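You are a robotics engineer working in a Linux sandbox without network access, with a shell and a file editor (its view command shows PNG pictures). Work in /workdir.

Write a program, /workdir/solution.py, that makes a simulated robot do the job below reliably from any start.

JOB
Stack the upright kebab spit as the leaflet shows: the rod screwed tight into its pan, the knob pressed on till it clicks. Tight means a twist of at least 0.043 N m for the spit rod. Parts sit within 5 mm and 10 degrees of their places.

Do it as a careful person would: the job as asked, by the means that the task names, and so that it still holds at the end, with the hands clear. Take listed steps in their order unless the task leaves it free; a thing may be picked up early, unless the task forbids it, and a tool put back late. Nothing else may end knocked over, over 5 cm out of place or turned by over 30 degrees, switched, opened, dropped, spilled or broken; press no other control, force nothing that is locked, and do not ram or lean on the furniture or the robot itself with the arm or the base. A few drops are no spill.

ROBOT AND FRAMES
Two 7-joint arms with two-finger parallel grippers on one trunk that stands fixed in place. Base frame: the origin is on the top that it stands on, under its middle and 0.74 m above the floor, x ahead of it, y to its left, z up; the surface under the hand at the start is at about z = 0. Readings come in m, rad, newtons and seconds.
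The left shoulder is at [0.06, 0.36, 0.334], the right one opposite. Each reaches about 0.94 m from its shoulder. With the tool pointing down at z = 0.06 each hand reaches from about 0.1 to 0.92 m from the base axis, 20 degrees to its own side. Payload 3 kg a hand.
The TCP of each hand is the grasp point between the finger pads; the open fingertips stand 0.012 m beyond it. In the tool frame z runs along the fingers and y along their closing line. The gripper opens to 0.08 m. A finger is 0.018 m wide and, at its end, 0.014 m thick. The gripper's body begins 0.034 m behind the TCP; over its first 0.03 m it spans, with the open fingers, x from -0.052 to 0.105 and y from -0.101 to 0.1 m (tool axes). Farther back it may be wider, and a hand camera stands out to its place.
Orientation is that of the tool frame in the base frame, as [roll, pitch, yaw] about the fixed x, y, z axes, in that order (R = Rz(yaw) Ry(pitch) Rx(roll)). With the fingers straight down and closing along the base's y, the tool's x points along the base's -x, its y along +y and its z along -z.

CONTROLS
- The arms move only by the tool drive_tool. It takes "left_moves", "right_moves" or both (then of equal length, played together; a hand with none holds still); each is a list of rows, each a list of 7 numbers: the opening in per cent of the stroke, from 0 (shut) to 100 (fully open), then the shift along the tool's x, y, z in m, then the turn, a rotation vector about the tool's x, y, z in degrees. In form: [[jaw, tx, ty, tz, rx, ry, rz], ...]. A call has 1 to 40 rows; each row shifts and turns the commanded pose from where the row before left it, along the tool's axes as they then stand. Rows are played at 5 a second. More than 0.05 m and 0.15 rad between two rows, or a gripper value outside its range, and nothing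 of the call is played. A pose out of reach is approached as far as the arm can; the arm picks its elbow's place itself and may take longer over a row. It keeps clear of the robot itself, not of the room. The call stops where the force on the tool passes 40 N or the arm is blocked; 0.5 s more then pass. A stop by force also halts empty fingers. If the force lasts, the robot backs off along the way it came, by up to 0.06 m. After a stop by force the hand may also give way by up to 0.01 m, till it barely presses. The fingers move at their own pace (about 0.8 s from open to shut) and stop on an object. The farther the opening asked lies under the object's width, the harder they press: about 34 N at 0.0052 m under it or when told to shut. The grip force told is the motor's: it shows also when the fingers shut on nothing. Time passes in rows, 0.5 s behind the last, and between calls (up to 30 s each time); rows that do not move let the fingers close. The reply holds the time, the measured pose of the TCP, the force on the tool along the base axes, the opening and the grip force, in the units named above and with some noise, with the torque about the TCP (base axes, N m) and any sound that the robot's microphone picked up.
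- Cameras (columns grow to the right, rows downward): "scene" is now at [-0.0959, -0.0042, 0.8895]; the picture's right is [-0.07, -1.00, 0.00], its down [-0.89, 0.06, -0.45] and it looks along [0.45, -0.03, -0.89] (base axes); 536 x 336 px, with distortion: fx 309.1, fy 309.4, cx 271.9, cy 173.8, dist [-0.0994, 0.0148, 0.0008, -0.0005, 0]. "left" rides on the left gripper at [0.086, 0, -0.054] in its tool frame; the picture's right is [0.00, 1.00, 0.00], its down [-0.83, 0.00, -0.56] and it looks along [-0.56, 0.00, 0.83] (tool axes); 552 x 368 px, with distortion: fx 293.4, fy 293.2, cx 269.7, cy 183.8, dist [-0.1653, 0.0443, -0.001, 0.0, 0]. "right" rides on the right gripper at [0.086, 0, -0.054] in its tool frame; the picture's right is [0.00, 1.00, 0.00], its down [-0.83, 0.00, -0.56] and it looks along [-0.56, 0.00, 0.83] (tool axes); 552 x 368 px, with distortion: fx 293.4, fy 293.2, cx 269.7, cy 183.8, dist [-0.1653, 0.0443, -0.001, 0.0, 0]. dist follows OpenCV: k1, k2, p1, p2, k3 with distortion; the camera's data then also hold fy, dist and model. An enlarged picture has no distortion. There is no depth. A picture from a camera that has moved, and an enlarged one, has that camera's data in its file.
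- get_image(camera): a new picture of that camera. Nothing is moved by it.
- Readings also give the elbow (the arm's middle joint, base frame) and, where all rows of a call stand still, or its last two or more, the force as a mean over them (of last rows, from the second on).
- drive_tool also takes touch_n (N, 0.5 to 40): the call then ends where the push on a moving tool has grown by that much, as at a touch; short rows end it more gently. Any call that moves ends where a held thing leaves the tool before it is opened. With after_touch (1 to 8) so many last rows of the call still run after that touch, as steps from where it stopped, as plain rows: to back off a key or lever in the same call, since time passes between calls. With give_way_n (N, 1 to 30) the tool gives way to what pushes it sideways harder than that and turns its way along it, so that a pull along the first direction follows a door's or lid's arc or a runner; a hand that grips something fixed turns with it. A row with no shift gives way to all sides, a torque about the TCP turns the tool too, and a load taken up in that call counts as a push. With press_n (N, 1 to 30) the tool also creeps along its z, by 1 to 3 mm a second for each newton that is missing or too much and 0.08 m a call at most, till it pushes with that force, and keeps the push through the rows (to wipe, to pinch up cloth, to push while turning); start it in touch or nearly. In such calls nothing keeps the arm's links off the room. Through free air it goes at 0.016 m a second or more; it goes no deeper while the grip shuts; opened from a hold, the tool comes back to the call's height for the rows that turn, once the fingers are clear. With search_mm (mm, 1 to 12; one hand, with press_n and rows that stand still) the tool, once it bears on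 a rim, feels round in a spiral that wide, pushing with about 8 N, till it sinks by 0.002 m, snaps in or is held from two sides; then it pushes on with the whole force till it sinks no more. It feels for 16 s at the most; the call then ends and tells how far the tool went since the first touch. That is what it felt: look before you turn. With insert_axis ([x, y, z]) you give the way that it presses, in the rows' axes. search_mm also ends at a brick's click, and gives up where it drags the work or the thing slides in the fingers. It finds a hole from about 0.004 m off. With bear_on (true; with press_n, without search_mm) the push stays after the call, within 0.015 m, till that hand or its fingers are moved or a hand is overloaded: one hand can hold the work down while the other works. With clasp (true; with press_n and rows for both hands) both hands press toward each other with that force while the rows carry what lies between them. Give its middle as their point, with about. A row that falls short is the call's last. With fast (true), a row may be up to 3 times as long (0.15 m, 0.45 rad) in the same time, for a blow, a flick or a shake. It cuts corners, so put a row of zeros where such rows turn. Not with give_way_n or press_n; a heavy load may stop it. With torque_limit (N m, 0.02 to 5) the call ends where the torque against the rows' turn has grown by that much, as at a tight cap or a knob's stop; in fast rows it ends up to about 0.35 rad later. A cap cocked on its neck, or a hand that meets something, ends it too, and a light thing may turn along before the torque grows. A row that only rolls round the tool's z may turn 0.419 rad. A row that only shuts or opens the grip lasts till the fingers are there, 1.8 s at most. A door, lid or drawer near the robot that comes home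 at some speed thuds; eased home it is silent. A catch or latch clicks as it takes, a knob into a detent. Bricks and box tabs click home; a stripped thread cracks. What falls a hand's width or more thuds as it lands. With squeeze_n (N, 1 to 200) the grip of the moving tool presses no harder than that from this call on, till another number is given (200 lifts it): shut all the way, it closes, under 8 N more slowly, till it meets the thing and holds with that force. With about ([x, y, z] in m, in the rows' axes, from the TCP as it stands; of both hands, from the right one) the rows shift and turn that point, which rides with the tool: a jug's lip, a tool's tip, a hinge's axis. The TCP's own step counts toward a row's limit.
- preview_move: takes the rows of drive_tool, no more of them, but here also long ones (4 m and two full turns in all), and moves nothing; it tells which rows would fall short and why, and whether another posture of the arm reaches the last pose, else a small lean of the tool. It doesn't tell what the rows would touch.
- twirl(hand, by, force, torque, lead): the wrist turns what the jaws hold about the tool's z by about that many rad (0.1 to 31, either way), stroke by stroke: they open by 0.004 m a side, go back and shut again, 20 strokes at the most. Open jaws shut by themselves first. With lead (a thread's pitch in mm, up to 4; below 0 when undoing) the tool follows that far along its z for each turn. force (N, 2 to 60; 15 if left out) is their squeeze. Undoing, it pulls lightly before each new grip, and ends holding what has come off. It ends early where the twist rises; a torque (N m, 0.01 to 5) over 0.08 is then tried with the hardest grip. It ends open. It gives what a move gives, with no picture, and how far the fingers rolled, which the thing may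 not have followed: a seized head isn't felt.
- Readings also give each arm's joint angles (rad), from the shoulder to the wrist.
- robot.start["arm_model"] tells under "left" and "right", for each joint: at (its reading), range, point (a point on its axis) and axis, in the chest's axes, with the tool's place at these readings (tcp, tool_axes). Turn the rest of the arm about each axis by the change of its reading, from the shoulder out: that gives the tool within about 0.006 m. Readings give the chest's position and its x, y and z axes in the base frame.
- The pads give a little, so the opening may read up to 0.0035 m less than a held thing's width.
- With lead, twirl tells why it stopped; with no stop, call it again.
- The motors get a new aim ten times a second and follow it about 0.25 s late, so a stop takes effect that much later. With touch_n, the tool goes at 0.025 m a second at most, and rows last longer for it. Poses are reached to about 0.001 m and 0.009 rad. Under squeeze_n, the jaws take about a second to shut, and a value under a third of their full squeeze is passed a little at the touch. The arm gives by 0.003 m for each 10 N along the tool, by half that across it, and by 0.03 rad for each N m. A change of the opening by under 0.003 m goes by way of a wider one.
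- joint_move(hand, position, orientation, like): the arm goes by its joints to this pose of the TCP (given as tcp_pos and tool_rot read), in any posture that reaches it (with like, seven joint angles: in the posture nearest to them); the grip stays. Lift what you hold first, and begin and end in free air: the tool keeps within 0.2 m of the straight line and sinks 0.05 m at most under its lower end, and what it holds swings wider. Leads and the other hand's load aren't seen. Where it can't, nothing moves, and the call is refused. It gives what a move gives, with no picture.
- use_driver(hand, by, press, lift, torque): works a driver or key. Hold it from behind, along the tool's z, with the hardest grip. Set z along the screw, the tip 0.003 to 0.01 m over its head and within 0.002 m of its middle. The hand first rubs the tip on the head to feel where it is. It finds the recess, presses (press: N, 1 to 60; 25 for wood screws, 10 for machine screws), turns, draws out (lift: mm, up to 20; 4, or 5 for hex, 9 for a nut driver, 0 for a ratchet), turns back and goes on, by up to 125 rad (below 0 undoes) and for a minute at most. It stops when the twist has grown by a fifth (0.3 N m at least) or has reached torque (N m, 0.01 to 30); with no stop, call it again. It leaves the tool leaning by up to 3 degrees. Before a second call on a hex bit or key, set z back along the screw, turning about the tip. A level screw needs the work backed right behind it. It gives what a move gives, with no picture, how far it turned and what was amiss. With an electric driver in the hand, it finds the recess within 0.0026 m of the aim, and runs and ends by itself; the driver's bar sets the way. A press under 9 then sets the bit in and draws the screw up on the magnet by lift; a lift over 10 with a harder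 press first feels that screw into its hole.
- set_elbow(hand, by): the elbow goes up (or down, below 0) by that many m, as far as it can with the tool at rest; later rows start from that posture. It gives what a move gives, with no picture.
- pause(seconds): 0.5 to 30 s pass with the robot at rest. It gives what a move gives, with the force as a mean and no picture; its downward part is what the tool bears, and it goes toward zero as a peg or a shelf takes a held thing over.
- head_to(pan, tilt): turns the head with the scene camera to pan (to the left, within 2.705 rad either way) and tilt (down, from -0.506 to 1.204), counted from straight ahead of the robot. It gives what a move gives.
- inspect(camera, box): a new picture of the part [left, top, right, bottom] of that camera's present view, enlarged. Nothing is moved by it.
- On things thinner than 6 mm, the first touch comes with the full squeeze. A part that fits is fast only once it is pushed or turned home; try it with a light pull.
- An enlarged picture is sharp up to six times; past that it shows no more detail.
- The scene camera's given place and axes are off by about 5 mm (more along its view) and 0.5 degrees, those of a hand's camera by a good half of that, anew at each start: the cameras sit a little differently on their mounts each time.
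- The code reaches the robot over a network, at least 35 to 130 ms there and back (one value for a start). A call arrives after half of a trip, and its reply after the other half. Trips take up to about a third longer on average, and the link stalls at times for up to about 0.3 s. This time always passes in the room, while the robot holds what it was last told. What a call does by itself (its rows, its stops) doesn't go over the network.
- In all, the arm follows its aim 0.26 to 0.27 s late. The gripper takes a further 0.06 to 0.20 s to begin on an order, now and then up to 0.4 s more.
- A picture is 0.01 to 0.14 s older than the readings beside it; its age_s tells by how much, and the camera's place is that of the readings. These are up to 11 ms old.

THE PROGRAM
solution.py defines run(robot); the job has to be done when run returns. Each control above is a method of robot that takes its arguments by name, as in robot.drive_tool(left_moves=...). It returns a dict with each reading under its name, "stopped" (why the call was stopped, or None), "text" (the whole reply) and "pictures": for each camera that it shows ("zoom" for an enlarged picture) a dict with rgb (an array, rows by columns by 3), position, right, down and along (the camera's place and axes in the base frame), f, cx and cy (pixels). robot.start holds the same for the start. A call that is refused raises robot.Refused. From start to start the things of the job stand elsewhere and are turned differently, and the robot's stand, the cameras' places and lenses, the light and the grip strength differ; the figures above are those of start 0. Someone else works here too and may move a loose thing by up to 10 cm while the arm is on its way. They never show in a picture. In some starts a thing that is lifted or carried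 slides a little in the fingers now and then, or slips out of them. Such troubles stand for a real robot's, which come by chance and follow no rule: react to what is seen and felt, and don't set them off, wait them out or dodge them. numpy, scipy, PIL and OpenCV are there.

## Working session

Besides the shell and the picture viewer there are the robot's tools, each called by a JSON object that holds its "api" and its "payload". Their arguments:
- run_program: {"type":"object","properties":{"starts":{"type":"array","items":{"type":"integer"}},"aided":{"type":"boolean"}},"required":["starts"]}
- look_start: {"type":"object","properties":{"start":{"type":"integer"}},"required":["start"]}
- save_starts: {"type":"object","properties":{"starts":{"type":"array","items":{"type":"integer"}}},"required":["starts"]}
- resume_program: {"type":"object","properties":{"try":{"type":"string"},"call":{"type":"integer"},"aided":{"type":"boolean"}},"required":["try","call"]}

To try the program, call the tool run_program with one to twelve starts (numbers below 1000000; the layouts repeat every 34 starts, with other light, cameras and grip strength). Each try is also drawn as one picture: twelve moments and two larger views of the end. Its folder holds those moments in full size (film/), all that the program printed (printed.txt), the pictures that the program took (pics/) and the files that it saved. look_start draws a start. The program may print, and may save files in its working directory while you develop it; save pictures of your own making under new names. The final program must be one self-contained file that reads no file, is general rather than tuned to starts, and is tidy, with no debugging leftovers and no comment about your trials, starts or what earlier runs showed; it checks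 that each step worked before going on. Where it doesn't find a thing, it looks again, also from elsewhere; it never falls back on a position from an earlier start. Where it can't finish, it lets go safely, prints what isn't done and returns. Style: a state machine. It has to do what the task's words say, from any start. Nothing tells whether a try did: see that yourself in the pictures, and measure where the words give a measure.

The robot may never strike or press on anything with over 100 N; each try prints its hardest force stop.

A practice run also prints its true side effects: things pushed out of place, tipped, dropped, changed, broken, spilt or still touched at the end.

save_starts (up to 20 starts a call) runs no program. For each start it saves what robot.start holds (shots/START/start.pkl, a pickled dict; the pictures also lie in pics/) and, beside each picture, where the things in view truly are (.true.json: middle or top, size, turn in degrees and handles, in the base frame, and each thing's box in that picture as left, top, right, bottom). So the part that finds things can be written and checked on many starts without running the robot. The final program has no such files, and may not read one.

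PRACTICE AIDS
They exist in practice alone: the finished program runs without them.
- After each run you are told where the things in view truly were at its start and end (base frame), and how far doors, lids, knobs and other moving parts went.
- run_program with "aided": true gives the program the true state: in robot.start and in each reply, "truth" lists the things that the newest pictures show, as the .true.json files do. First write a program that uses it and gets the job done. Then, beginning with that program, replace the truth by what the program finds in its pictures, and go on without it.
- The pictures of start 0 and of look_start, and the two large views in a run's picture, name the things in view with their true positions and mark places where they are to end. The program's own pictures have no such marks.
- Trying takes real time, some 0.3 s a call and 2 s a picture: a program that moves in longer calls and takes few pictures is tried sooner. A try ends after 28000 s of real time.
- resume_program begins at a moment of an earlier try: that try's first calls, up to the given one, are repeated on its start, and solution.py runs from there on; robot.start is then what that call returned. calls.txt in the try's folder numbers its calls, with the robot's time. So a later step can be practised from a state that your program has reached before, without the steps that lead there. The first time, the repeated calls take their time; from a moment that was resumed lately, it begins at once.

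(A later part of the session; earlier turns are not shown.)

View /workdir/runs/063_start2001/pics/271_zoom.png

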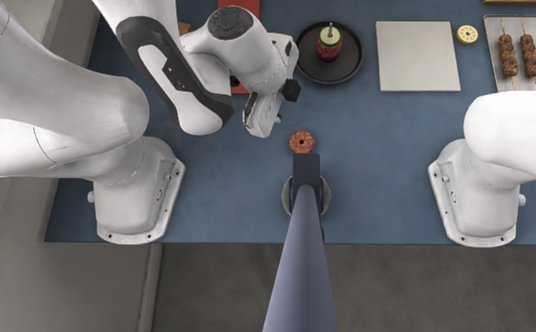

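{"api": "run_program", "payload": {"starts": [2012,2013,2014,2015,2016,2017,2018,2019,2020,2021,2022,2023]}}

```text
start 2012: the program ran to its end; ended at 665 s after 324 calls; force stops 0; side effects: none; picture: runs/064_start2012/film.png
truly, at the start (base frame, m): spit drip pan middle [0.228, 0.03, 0.01], turned 179.0 degrees; onion slice middle [0.388, -0.285, 0.015], turned -42.0 degrees; kefta patty middle [0.437, 0.421, 0.009], turned 77.0 degrees; tomato slice middle [0.49, -0.236, 0.01], turned 1.0 degrees; kefta patty middle [0.229, 0.191, 0.009], turned 47.0 degrees; zucchini slice middle [0.144, -0.167, 0.007], turned 152.0 degrees; kefta patty middle [0.227, 0.33, 0.017], turned 72.0 degrees; lemon slice middle [0.457, -0.112, 0.014], turned -94.0 degrees; spit rod middle [0.314, 0.43, 0.075], turned -120.0 degrees; spit knob middle [0.353, 0.038, 0.015], turned -48.0 degrees; leaflet middle [0.619, 0.06, 0.133], turned -90.0 degrees; rod holder middle [0.314, 0.43, 0.02], turned -120.0 degrees; meat board middle [0.303, 0.262, 0.004], turned -107.0 degrees
truly, at the end (base frame, m): spit drip pan middle [0.228, 0.029, 0.01], turned 179.0 degrees; onion slice middle [0.228, 0.028, 0.027], turned -47.0 degrees; kefta patty middle [0.228, 0.028, 0.043], turned 7.0 degrees; tomato slice middle [0.228, 0.029, 0.058], turned 27.0 degrees; kefta patty middle [0.227, 0.03, 0.073], turned 47.0 degrees; zucchini slice middle [0.228, 0.029, 0.088], turned 171.0 degrees; kefta patty middle [0.227, 0.029, 0.104], turned 105.0 degrees; lemon slice middle [0.228, 0.028, 0.119], turned -54.0 degrees; spit rod middle [0.228, 0.029, 0.078], turned -169.0 degrees; spit knob middle [0.228, 0.029, 0.145], turned -58.0 degrees; second left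 window handle middle [0.779, -0.365, 0.637], turned to 0.0 degrees (shut 0.0, open 90.0)
truly, parts that move: second left window sash turns from 0 (shut) to 80 (open) degrees: 0 at the start, 0 to 0 on the way, 0 at the end; second left window handle turns from 0 (shut) to 90 (open) degrees: 0 at the start, 0 to 0 on the way, 0 at the end
The spit is stacked.

start 2013: the program ran to its end; ended at 623 s after 325 calls; force stops 0; side effects: none; picture: runs/064_start2013/film.png
truly, at the start (base frame, m): spit drip pan middle [0.287, -0.045, 0.01], turned 160.0 degrees; onion slice middle [0.427, -0.359, 0.015], turned -103.0 degrees; kefta patty middle [0.415, 0.328, 0.009], turned 110.0 degrees; tomato slice middle [0.257, -0.235, 0.014], turned 177.0 degrees; kefta patty middle [0.463, -0.089, 0.009], turned -111.0 degrees; zucchini slice middle [0.196, -0.337, 0.007], turned -69.0 degrees; kefta patty middle [0.201, 0.12, 0.009], turned -13.0 degrees; lemon slice middle [0.303, -0.356, 0.014], turned 87.0 degrees; spit rod middle [0.314, 0.339, 0.075], turned -99.0 degrees; spit knob middle [0.462, 0.093, 0.015], turned -77.0 degrees; leaflet middle [0.622, -0.068, 0.133], turned -91.0 degrees; rod holder middle [0.314, 0.339, 0.02], turned -99.0 degrees; vegetable board middle [0.34, -0.27, 0.004], turned -90.0 degrees; meat board middle [0.37, 0.18, 0.004], turned -90.0 degrees
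truly, at the end (base frame, m): spit drip pan middle [0.288, -0.046, 0.01], turned 160.0 degrees; onion slice middle [0.288, -0.045, 0.027], turned -67.0 degrees; kefta patty middle [0.287, -0.045, 0.073], turned 50.0 degrees; tomato slice middle [0.288, -0.046, 0.058], turned 167.0 degrees; kefta patty middle [0.287, -0.046, 0.043], turned -86.0 degrees; zucchini slice middle [0.287, -0.046, 0.088], turned -108.0 degrees; kefta patty middle [0.288, -0.047, 0.104], turned 4.0 degrees; lemon slice middle [0.288, -0.045, 0.119], turned -153.0 degrees; spit knob middle [0.288, -0.046, 0.145], turned -167.0 degrees; window sash middle [0.217, 0.653, 0.775], turned to 0.0 degrees (shut 0.0, open 80.0); second left window handle middle [0.779, -0.465, 0.637], turned to 0.0 degrees (shut 0.0, open 90.0); second left window sash middle [0.853, -0.211, 0.775], turned to 0.0 degrees (shut 0.0, open 80.0)
truly, parts that move: window sash turns from 0 (shut) to 80 (open) degrees: 0 at the start, 0 to 0 on the way, 0 at the end; second left window sash turns from 0 (shut) to 80 (open) degrees: 0 at the start, 0 to 0 on the way, 0 at the end; second left window handle turns from 0 (shut) to 90 (open) degrees: 0 at the start, 0 to 0 on the way, 0 at the end
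The spit is stacked.

start 2014: the program ran to its end; ended at 661 s after 335 calls; force stops 0; side effects: none; picture: runs/064_start2014/film.png
truly, at the start (base frame, m): spit drip pan middle [0.275, -0.016, 0.01], turned 127.0 degrees; onion slice middle [0.171, -0.189, 0.007], turned -73.0 degrees; kefta patty middle [0.195, 0.214, 0.009], turned -175.0 degrees; tomato slice middle [0.298, -0.325, 0.014], turned 93.0 degrees; kefta patty middle [0.284, 0.442, 0.009], turned -96.0 degrees; zucchini slice middle [0.512, -0.381, 0.007], turned 90.0 degrees; kefta patty middle [0.536, 0.306, 0.009], turned 130.0 degrees; lemon slice middle [0.461, 0.014, 0.006], turned -167.0 degrees; spit rod middle [0.278, 0.285, 0.075], turned -82.0 degrees; spit knob middle [0.483, -0.111, 0.015], turned 151.0 degrees; leaflet middle [0.624, -0.003, 0.133], turned -90.0 degrees; rod holder middle [0.278, 0.285, 0.02], turned -82.0 degrees; meat board middle [0.37, 0.18, 0.004], turned -90.0 degrees
truly, at the end (base frame, m): spit drip pan middle [0.272, -0.016, 0.01], turned 127.0 degrees; onion slice middle [0.272, -0.016, 0.027], turned -55.0 degrees; kefta patty middle [0.272, -0.016, 0.104], turned 175.0 degrees; tomato slice middle [0.272, -0.017, 0.058], turned 104.0 degrees; kefta patty middle [0.272, -0.017, 0.073], turned 6.0 degrees; zucchini slice middle [0.272, -0.016, 0.088], turned 138.0 degrees; kefta patty middle [0.272, -0.017, 0.043], turned 90.0 degrees; lemon slice middle [0.272, -0.017, 0.119], turned -138.0 degrees; spit rod middle [0.272, -0.016, 0.078], turned -142.0 degrees; spit knob middle [0.272, -0.016, 0.145], turned 172.0 degrees; window sash middle [0.217, 0.653, 0.775], turned to 0.0 degrees (shut 0.0, open 80.0);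 second left window handle middle [0.779, -0.464, 0.637], turned to 0.0 degrees (shut 0.0, open 90.0); second left window sash middle [0.853, -0.211, 0.775], turned to 0.0 degrees (shut 0.0, open 80.0)
truly, parts that move: window sash turns from 0 (shut) to 80 (open) degrees: 0 at the start, 0 to 0 on the way, 0 at the end; second left window handle turns from 0 (shut) to 90 (open) degrees: 0 at the start, 0 to 0 on the way, 0 at the end; second left window sash turns from 0 (shut) to 80 (open) degrees: 0 at the start, 0 to 0 on the way, 0 at the end
The spit is stacked.

start 2015: the program ran to its end; ended at 716 s after 348 calls; force stops 0; side effects: none; picture: runs/064_start2015/film.png
truly, at the start (base frame, m): spit drip pan middle [0.329, 0.177, 0.01], turned -88.0 degrees; onion slice middle [0.175, 0.004, 0.007], turned 60.0 degrees; kefta patty middle [0.311, 0.322, 0.017], turned 66.0 degrees; tomato slice middle [0.455, -0.031, 0.014], turned -136.0 degrees; zucchini slice middle [0.349, 0.025, 0.014], turned 143.0 degrees; kefta patty middle [0.591, 0.451, 0.009], turned 63.0 degrees; lemon slice middle [0.164, -0.106, 0.006], turned 162.0 degrees; spit rod middle [0.345, 0.519, 0.075], turned -99.0 degrees; spit knob middle [0.481, 0.193, 0.015], turned -13.0 degrees; rod holder middle [0.345, 0.519, 0.02], turned -99.0 degrees; leaflet middle [0.625, 0.16, 0.133], turned -91.0 degrees; meat board middle [0.37, 0.38, 0.004], turned -90.0 degrees; vegetable board middle [0.366, -0.071, 0.004], turned -87.0 degrees
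truly, at the end (base frame, m): spit drip pan middle [0.329, 0.177, 0.01], turned -88.0 degrees; onion slice middle [0.329, 0.177, 0.027], turned 90.0 degrees; kefta patty middle [0.329, 0.177, 0.104], turned 79.0 degrees; tomato slice middle [0.33, 0.178, 0.058], turned -115.0 degrees; kefta patty middle [0.33, 0.178, 0.073], turned 116.0 degrees; zucchini slice middle [0.329, 0.178, 0.088], turned 139.0 degrees; kefta patty middle [0.328, 0.177, 0.043], turned 43.0 degrees; lemon slice middle [0.329, 0.177, 0.119], turned 33.0 degrees; spit rod middle [0.329, 0.177, 0.078], turned -138.0 degrees; spit knob middle [0.329, 0.177, 0.145], turned 7.0 degrees; second left window handle middle [0.779, -0.264, 0.637], turned to 0.0 degrees (shut 0.0, open 90.0)
truly, parts that move: second left window sash turns from 0 (shut) to 80 (open) degrees: 0 at the start, 0 to 0 on the way, 0 at the end; second left window handle turns from 0 (shut) to 90 (open) degrees: 0 at the start, 0 to 0 on the way, 0 at the end
The spit is stacked.

start 2016: the program ran to its end; ended at 640 s after 317 calls; force stops 0; side effects: none; picture: runs/064_start2016/film.png
truly, at the start (base frame, m): spit drip pan middle [0.324, -0.02, 0.01], turned 174.0 degrees; onion slice middle [0.136, -0.194, 0.007], turned 35.0 degrees; kefta patty middle [0.176, 0.161, 0.009], turned -113.0 degrees; tomato slice middle [0.321, -0.26, 0.014], turned 16.0 degrees; kefta patty middle [0.376, 0.136, 0.017], turned -87.0 degrees; zucchini slice middle [0.266, -0.408, 0.007], turned -78.0 degrees; kefta patty middle [0.421, 0.292, 0.009], turned 101.0 degrees; lemon slice middle [0.166, 0.065, 0.006], turned -8.0 degrees; spit rod middle [0.243, 0.322, 0.075], turned -114.0 degrees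; spit knob middle [0.462, 0.085, 0.015], turned 141.0 degrees; leaflet middle [0.619, -0.04, 0.133], turned -90.0 degrees; rod holder middle [0.243, 0.322, 0.02], turned -114.0 degrees; meat board middle [0.37, 0.18, 0.004], turned -90.0 degrees
truly, at the end (base frame, m): spit drip pan middle [0.324, -0.021, 0.01], turned 174.0 degrees; onion slice middle [0.324, -0.021, 0.027], turned 75.0 degrees; kefta patty middle [0.324, -0.021, 0.104], turned -104.0 degrees; tomato slice middle [0.325, -0.022, 0.058], turned 34.0 degrees; kefta patty middle [0.325, -0.022, 0.043], turned -116.0 degrees; zucchini slice middle [0.325, -0.02, 0.088], turned -98.0 degrees; kefta patty middle [0.325, -0.021, 0.073], turned 57.0 degrees; lemon slice middle [0.324, -0.02, 0.119], turned -54.0 degrees; spit rod middle [0.324, -0.021, 0.078], turned -151.0 degrees; spit knob middle [0.324, -0.021, 0.145], turned -134.0 degrees; window sash middle [0.217, 0.653, 0.775], turned to 0.0 degrees (shut 0.0, open 80.0); second left window handle middle [0.779, -0.464, 0.637], turned to 0.0 degrees (shut 0.0, open 90.0); second left window sash middle [0.853, -0.211, 0.775], turned to 0.0 degrees (shut 0.0, open 80.0)
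truly, parts that move: window sash turns from 0 (shut) to 80 (open) degrees: 0 at the start, 0 to 0 on the way, 0 at the end; second left window sash turns from 0 (shut) to 80 (open) degrees: 0 at the start, 0 to 0 on the way, 0 at the end; second left window handle turns from 0 (shut) to 90 (open) degrees: 0 at the start, 0 to 0 on the way, 0 at the end
The spit is stacked.

start 2017: the program ran to its end; ended at 732 s after 370 calls; force stops 0; side effects: none; picture: runs/064_start2017/film.png
truly, at the start (base frame, m): spit drip pan middle [0.394, 0.109, 0.01], turned 88.0 degrees; onion slice middle [0.222, -0.011, 0.007], turned -81.0 degrees; kefta patty middle [0.295, 0.413, 0.009], turned 57.0 degrees; tomato slice middle [0.114, -0.175, 0.006], turned 176.0 degrees; kefta patty middle [0.199, 0.104, 0.009], turned 147.0 degrees; zucchini slice middle [0.372, -0.186, 0.015], turned -120.0 degrees; kefta patty middle [0.497, 0.409, 0.009], turned 92.0 degrees; lemon slice middle [0.492, -0.248, 0.014], turned -4.0 degrees; spit rod middle [0.413, 0.409, 0.075], turned -74.0 degrees; spit knob middle [0.358, -0.02, 0.015], turned 59.0 degrees; leaflet middle [0.624, 0.043, 0.133], turned -90.0 degrees; rod holder middle [0.413, 0.409, 0.02], turned -74.0 degrees; vegetable board middle [0.401, -0.177, 0.004], turned -92.0 degrees; meat board middle [0.37, 0.28, 0.004], turned -90.0 degrees
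truly, at the end (base frame, m): spit drip pan middle [0.395, 0.11, 0.01], turned 88.0 degrees; onion slice middle [0.395, 0.11, 0.027], turned -56.0 degrees; kefta patty middle [0.394, 0.109, 0.073], turned 117.0 degrees; tomato slice middle [0.395, 0.11, 0.058], turned -144.0 degrees; kefta patty middle [0.394, 0.11, 0.104], turned 111.0 degrees; zucchini slice middle [0.394, 0.11, 0.088], turned -101.0 degrees; kefta patty middle [0.395, 0.11, 0.043], turned 49.0 degrees; lemon slice middle [0.395, 0.111, 0.119], turned 76.0 degrees; spit rod middle [0.395, 0.11, 0.078], turned 76.0 degrees; spit knob middle [0.395, 0.11, 0.145], turned 73.0 degrees; second left window handle middle [0.779, -0.364, 0.637], turned to 0.0 degrees (shut 0.0, open 90.0)
truly, parts that move: second left window handle turns from 0 (shut) to 90 (open) degrees: 0 at the start, 0 to 0 on the way, 0 at the end
rod: it is not where it seemed to be
The spit is stacked.

start 2018: the program ran to its end; ended at 682 s after 333 calls; force stops 0; side effects: none; picture: runs/064_start2018/film.png
truly, at the start (base frame, m): spit drip pan middle [0.36, 0.045, 0.01], turned -88.0 degrees; onion slice middle [0.133, -0.008, 0.007], turned -22.0 degrees; kefta patty middle [0.102, 0.102, 0.009], turned 57.0 degrees; tomato slice middle [0.252, -0.291, 0.014], turned -14.0 degrees; kefta patty middle [0.534, 0.381, 0.009], turned -178.0 degrees; zucchini slice middle [0.547, -0.202, 0.007], turned 123.0 degrees; kefta patty middle [0.367, 0.303, 0.017], turned -84.0 degrees; lemon slice middle [0.345, -0.136, 0.014], turned 86.0 degrees; spit rod middle [0.254, 0.387, 0.075], turned -90.0 degrees; spit knob middle [0.217, 0.159, 0.015], turned -15.0 degrees; leaflet middle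 [0.623, 0.09, 0.133], turned -90.0 degrees; rod holder middle [0.254, 0.387, 0.02], turned -90.0 degrees; meat board middle [0.37, 0.28, 0.004], turned -90.0 degrees
truly, at the end (base frame, m): spit drip pan middle [0.36, 0.045, 0.01], turned -88.0 degrees; onion slice middle [0.36, 0.044, 0.027], turned -35.0 degrees; kefta patty middle [0.36, 0.044, 0.043], turned -24.0 degrees; tomato slice middle [0.36, 0.044, 0.058], turned 25.0 degrees; kefta patty middle [0.359, 0.045, 0.104], turned 132.0 degrees; zucchini slice middle [0.36, 0.045, 0.088], turned 94.0 degrees; kefta patty middle [0.359, 0.045, 0.073], turned -124.0 degrees; lemon slice middle [0.359, 0.044, 0.119], turned 106.0 degrees; spit knob middle [0.36, 0.045, 0.145], turned -55.0 degrees; second left window handle middle [0.779, -0.364, 0.637], turned to 0.0 degrees (shut 0.0, open 90.0)
truly, parts that move: second left window sash turns from 0 (shut) to 80 (open) degrees: 0 at the start, 0 to 0 on the way, 0 at the end; second left window handle turns from 0 (shut) to 90 (open) degrees: 0 at the start, 0 to 0 on the way, 0 at the end
The spit is stacked.

start 2019: the program ran to its end; ended at 587 s after 300 calls; force stops 0; side effects: none; picture: runs/064_start2019/film.png
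truly, at the start (base frame, m): spit drip pan middle [0.26, -0.023, 0.01], turned 126.0 degrees; onion slice middle [0.334, -0.242, 0.015], turned 171.0 degrees; kefta patty middle [0.379, 0.182, 0.017], turned 33.0 degrees; tomato slice middle [0.147, -0.224, 0.006], turned 125.0 degrees; kefta patty middle [0.449, 0.046, 0.009], turned -89.0 degrees; zucchini slice middle [0.424, -0.22, 0.015], turned 67.0 degrees; kefta patty middle [0.16, 0.158, 0.009], turned -75.0 degrees; lemon slice middle [0.441, -0.401, 0.006], turned 66.0 degrees; spit rod middle [0.432, 0.288, 0.075], turned -98.0 degrees; spit knob middle [0.523, -0.298, 0.015], turned -40.0 degrees; leaflet middle [0.619, -0.04, 0.133], turned -90.0 degrees; rod holder middle [0.432, 0.288, 0.02], turned -98.0 degrees; vegetable board middle [0.34, -0.27, 0.004], turned -90.0 degrees; meat board middle [0.37, 0.18, 0.004], turned -90.0 degrees
truly, at the end (base frame, m): spit drip pan middle [0.26, -0.023, 0.01], turned 126.0 degrees; onion slice middle [0.259, -0.022, 0.027], turned -168.0 degrees; kefta patty middle [0.259, -0.023, 0.073], turned 4.0 degrees; tomato slice middle [0.259, -0.022, 0.058], turned 155.0 degrees; kefta patty middle [0.26, -0.022, 0.043], turned -127.0 degrees; zucchini slice middle [0.26, -0.024, 0.088], turned 68.0 degrees; kefta patty middle [0.26, -0.023, 0.104], turned -85.0 degrees; lemon slice middle [0.26, -0.023, 0.119], turned 116.0 degrees; spit rod middle [0.26, -0.023, 0.078], turned -147.0 degrees; spit knob middle [0.26, -0.023, 0.145], turned 127.0 degrees; window sash middle [0.217, 0.653, 0.775], turned to 0.0 degrees (shut 0.0, open 80.0); second left window handle middle [0.779, -0.465, 0.637], turned to 0.0 degrees (shut 0.0, open 90.0); second left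 window sash middle [0.853, -0.211, 0.775], turned to 0.0 degrees (shut 0.0, open 80.0)
truly, parts that move: window sash turns from 0 (shut) to 80 (open) degrees: 0 at the start, 0 to 0 on the way, 0 at the end; second left window sash turns from 0 (shut) to 80 (open) degrees: 0 at the start, 0 to 0 on the way, 0 at the end; second left window handle turns from 0 (shut) to 90 (open) degrees: 0 at the start, 0 to 0 on the way, 0 at the end
The spit is stacked.

start 2020: the program ran to its end; ended at 608 s after 315 calls; force stops 0; side effects: none; picture: runs/064_start2020/film.png
truly, at the start (base frame, m): spit drip pan middle [0.231, -0.058, 0.01], turned -4.0 degrees; onion slice middle [0.411, -0.136, 0.007], turned 159.0 degrees; kefta patty middle [0.137, 0.131, 0.009], turned 7.0 degrees; tomato slice middle [0.285, -0.237, 0.014], turned -32.0 degrees; kefta patty middle [0.521, 0.303, 0.009], turned -13.0 degrees; zucchini slice middle [0.387, -0.297, 0.015], turned -139.0 degrees; kefta patty middle [0.461, 0.204, 0.017], turned 175.0 degrees; lemon slice middle [0.385, 0.024, 0.006], turned -177.0 degrees; spit rod middle [0.351, 0.329, 0.075], turned -94.0 degrees; spit knob middle [0.416, 0.091, 0.015], turned -119.0 degrees; rod holder middle [0.351, 0.329, 0.02], turned -94.0 degrees; leaflet middle [0.622, -0.032, 0.133], turned -90.0 degrees; meat board middle [0.37, 0.18, 0.004], turned -90.0 degrees
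truly, at the end (base frame, m): spit drip pan middle [0.231, -0.057, 0.01], turned -4.0 degrees; onion slice middle [0.232, -0.056, 0.027], turned 175.0 degrees; kefta patty middle [0.231, -0.058, 0.043], turned -42.0 degrees; tomato slice middle [0.231, -0.058, 0.058], turned -42.0 degrees; kefta patty middle [0.231, -0.058, 0.104], turned -93.0 degrees; zucchini slice middle [0.231, -0.058, 0.088], turned -140.0 degrees; kefta patty middle [0.231, -0.057, 0.073], turned 135.0 degrees; lemon slice middle [0.231, -0.059, 0.119], turned 164.0 degrees; spit rod middle [0.231, -0.057, 0.078], turned -125.0 degrees; spit knob middle [0.231, -0.057, 0.145], turned -129.0 degrees; window sash middle [0.217, 0.653, 0.775], turned to 0.0 degrees (shut 0.0, open 80.0); second left window handle middle [0.779, -0.465, 0.637], turned to 0.0 degrees (shut 0.0, open 90.0); second left window sash middle [0.853, -0.211, 0.775], turned to 0.0 degrees (shut 0.0, open 80.0)
truly, parts that move: window sash turns from 0 (shut) to 80 (open) degrees: 0 at the start, 0 to 0 on the way, 0 at the end; second left window sash turns from 0 (shut) to 80 (open) degrees: 0 at the start, 0 to 0 on the way, 0 at the end; second left window handle turns from 0 (shut) to 90 (open) degrees: 0 at the start, 0 to 0 on the way, 0 at the end
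The spit is stacked.

start 2021: the program ran to its end; ended at 651 s after 322 calls; force stops 0; side effects: none; picture: runs/064_start2021/film.png
truly, at the start (base frame, m): spit drip pan middle [0.28, 0.039, 0.01], turned -8.0 degrees; onion slice middle [0.376, -0.292, 0.013], turned 99.0 degrees; kefta patty middle [0.123, 0.18, 0.009], turned 90.0 degrees; tomato slice middle [0.467, -0.159, 0.006], turned 33.0 degrees; kefta patty middle [0.37, 0.282, 0.017], turned -36.0 degrees; zucchini slice middle [0.147, -0.21, 0.007], turned 118.0 degrees; kefta patty middle [0.5, 0.351, 0.014], turned -74.0 degrees; lemon slice middle [0.127, -0.088, 0.006], turned 73.0 degrees; spit rod middle [0.298, 0.417, 0.075], turned -111.0 degrees; spit knob middle [0.44, -0.009, 0.015], turned 158.0 degrees; rod holder middle [0.298, 0.417, 0.02], turned -111.0 degrees; leaflet middle [0.619, 0.06, 0.133], turned -90.0 degrees; meat board middle [0.37, 0.28, 0.004], turned -90.0 degrees
truly, at the end (base frame, m): spit drip pan middle [0.28, 0.039, 0.01], turned -8.0 degrees; onion slice middle [0.28, 0.038, 0.027], turned 87.0 degrees; kefta patty middle [0.28, 0.038, 0.104], turned 150.0 degrees; tomato slice middle [0.279, 0.039, 0.058], turned 82.0 degrees; kefta patty middle [0.28, 0.038, 0.043], turned 20.0 degrees; zucchini slice middle [0.279, 0.038, 0.088], turned 48.0 degrees; kefta patty middle [0.28, 0.04, 0.073], turned -84.0 degrees; lemon slice middle [0.279, 0.039, 0.119], turned 103.0 degrees; spit rod middle [0.28, 0.039, 0.078], turned -167.0 degrees; spit knob middle [0.28, 0.039, 0.145], turned 148.0 degrees; second left window handle middle [0.779, -0.364, 0.637], turned to 0.0 degrees (shut 0.0, open 90.0)
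truly, parts that move: second left window sash turns from 0 (shut) to 80 (open) degrees: 0 at the start, 0 to 0 on the way, 0 at the end; window sash turns from 0 (shut) to 80 (open) degrees: 0 at the start, 0 to 0 on the way, 0 at the end; second left window handle turns from 0 (shut) to 90 (open) degrees: 0 at the start, 0 to 0 on the way, 0 at the end
The spit is stacked.

start 2022: the program ran to its end; ended at 650 s after 315 calls; force stops 0; side effects: none; picture: runs/064_start2022/film.png
truly, at the start (base frame, m): spit drip pan middle [0.299, 0.016, 0.01], turned -78.0 degrees; onion slice middle [0.368, -0.355, 0.007], turned 117.0 degrees; kefta patty middle [0.295, 0.396, 0.009], turned -159.0 degrees; tomato slice middle [0.457, 0.076, 0.006], turned -48.0 degrees; kefta patty middle [0.577, 0.346, 0.009], turned -146.0 degrees; zucchini slice middle [0.456, -0.015, 0.007], turned -46.0 degrees; kefta patty middle [0.406, 0.456, 0.009], turned 112.0 degrees; lemon slice middle [0.396, -0.184, 0.014], turned 86.0 degrees; spit rod middle [0.391, 0.347, 0.075], turned -100.0 degrees; spit knob middle [0.455, -0.316, 0.015], turned 56.0 degrees; leaflet middle [0.619, 0.01, 0.133], turned -90.0 degrees; rod holder middle [0.391, 0.347, 0.02], turned -100.0 degrees; meat board middle [0.37, 0.23, 0.004], turned -90.0 degrees; vegetable board middle [0.311, -0.211, 0.004], turned -89.0 degrees
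truly, at the end (base frame, m): spit drip pan middle [0.299, 0.017, 0.01], turned -78.0 degrees; onion slice middle [0.298, 0.017, 0.027], turned 117.0 degrees; kefta patty middle [0.299, 0.018, 0.104], turned -80.0 degrees; tomato slice middle [0.298, 0.017, 0.058], turned -68.0 degrees; kefta patty middle [0.3, 0.017, 0.043], turned 164.0 degrees; zucchini slice middle [0.299, 0.017, 0.088], turned -56.0 degrees; kefta patty middle [0.299, 0.016, 0.073], turned 12.0 degrees; lemon slice middle [0.298, 0.018, 0.119], turned 115.0 degrees; spit rod middle [0.299, 0.017, 0.078], turned -117.0 degrees; spit knob middle [0.299, 0.017, 0.145], turned 76.0 degrees; second left window handle middle [0.779, -0.414, 0.637], turned to 0.0 degrees (shut 0.0, open 90.0); window sash middle [0.217, 0.703, 0.775], turned to 0.0 degrees (shut 0.0, open 80.0)
truly, parts that move: window sash turns from 0 (shut) to 80 (open) degrees: 0 at the start, 0 to 0 on the way, 0 at the end; second left window sash turns from 0 (shut) to 80 (open) degrees: 0 at the start, 0 to 0 on the way, 0 at the end; second left window handle turns from 0 (shut) to 90 (open) degrees: 0 at the start, 0 to 0 on the way, 0 at the end
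The spit is stacked.

start 2023: the program ran to its end; ended at 678 s after 342 calls; force stops 0; side effects: none; picture: runs/064_start2023/film.png
truly, at the start (base frame, m): spit drip pan middle [0.364, 0.011, 0.01], turned -2.0 degrees; onion slice middle [0.275, -0.149, 0.007], turned 41.0 degrees; kefta patty middle [0.217, 0.205, 0.014], turned 45.0 degrees; tomato slice middle [0.344, -0.351, 0.014], turned 52.0 degrees; kefta patty middle [0.55, 0.266, 0.009], turned 133.0 degrees; zucchini slice middle [0.431, -0.249, 0.015], turned 42.0 degrees; kefta patty middle [0.408, 0.177, 0.017], turned 136.0 degrees; lemon slice middle [0.18, -0.29, 0.006], turned -120.0 degrees; spit rod middle [0.349, 0.31, 0.075], turned -82.0 degrees; spit knob middle [0.136, -0.13, 0.015], turned -117.0 degrees; leaflet middle [0.619, -0.04, 0.133], turned -90.0 degrees; rod holder middle [0.349, 0.31, 0.02], turned -82.0 degrees; meat board middle [0.37, 0.18, 0.004], turned -90.0 degrees
truly, at the end (base frame, m): spit drip pan middle [0.364, 0.011, 0.01], turned -2.0 degrees; onion slice middle [0.363, 0.01, 0.027], turned 73.0 degrees; kefta patty middle [0.362, 0.012, 0.043], turned 96.0 degrees; tomato slice middle [0.363, 0.011, 0.058], turned 91.0 degrees; kefta patty middle [0.363, 0.01, 0.073], turned 114.0 degrees; zucchini slice middle [0.364, 0.012, 0.088], turned 42.0 degrees; kefta patty middle [0.364, 0.011, 0.104], turned 126.0 degrees; lemon slice middle [0.363, 0.012, 0.119], turned -130.0 degrees; spit rod middle [0.364, 0.011, 0.078], turned -101.0 degrees; spit knob middle [0.364, 0.011, 0.145], turned 90.0 degrees; window sash middle [0.217, 0.653, 0.775], turned to 0.0 degrees (shut 0.0, open 80.0); second left window handle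 middle [0.779, -0.465, 0.637], turned to 0.0 degrees (shut 0.0, open 90.0); second left window sash middle [0.853, -0.211, 0.775], turned to 0.0 degrees (shut 0.0, open 80.0)
truly, parts that move: window sash turns from 0 (shut) to 80 (open) degrees: 0 at the start, 0 to 0 on the way, 0 at the end; second left window sash turns from 0 (shut) to 80 (open) degrees: 0 at the start, 0 to 0 on the way, 0 at the end; second left window handle turns from 0 (shut) to 90 (open) degrees: 0 at the start, 0 to 0 on the way, 0 at the end
knob: the fingers did not close on it
The spit is stacked.
```

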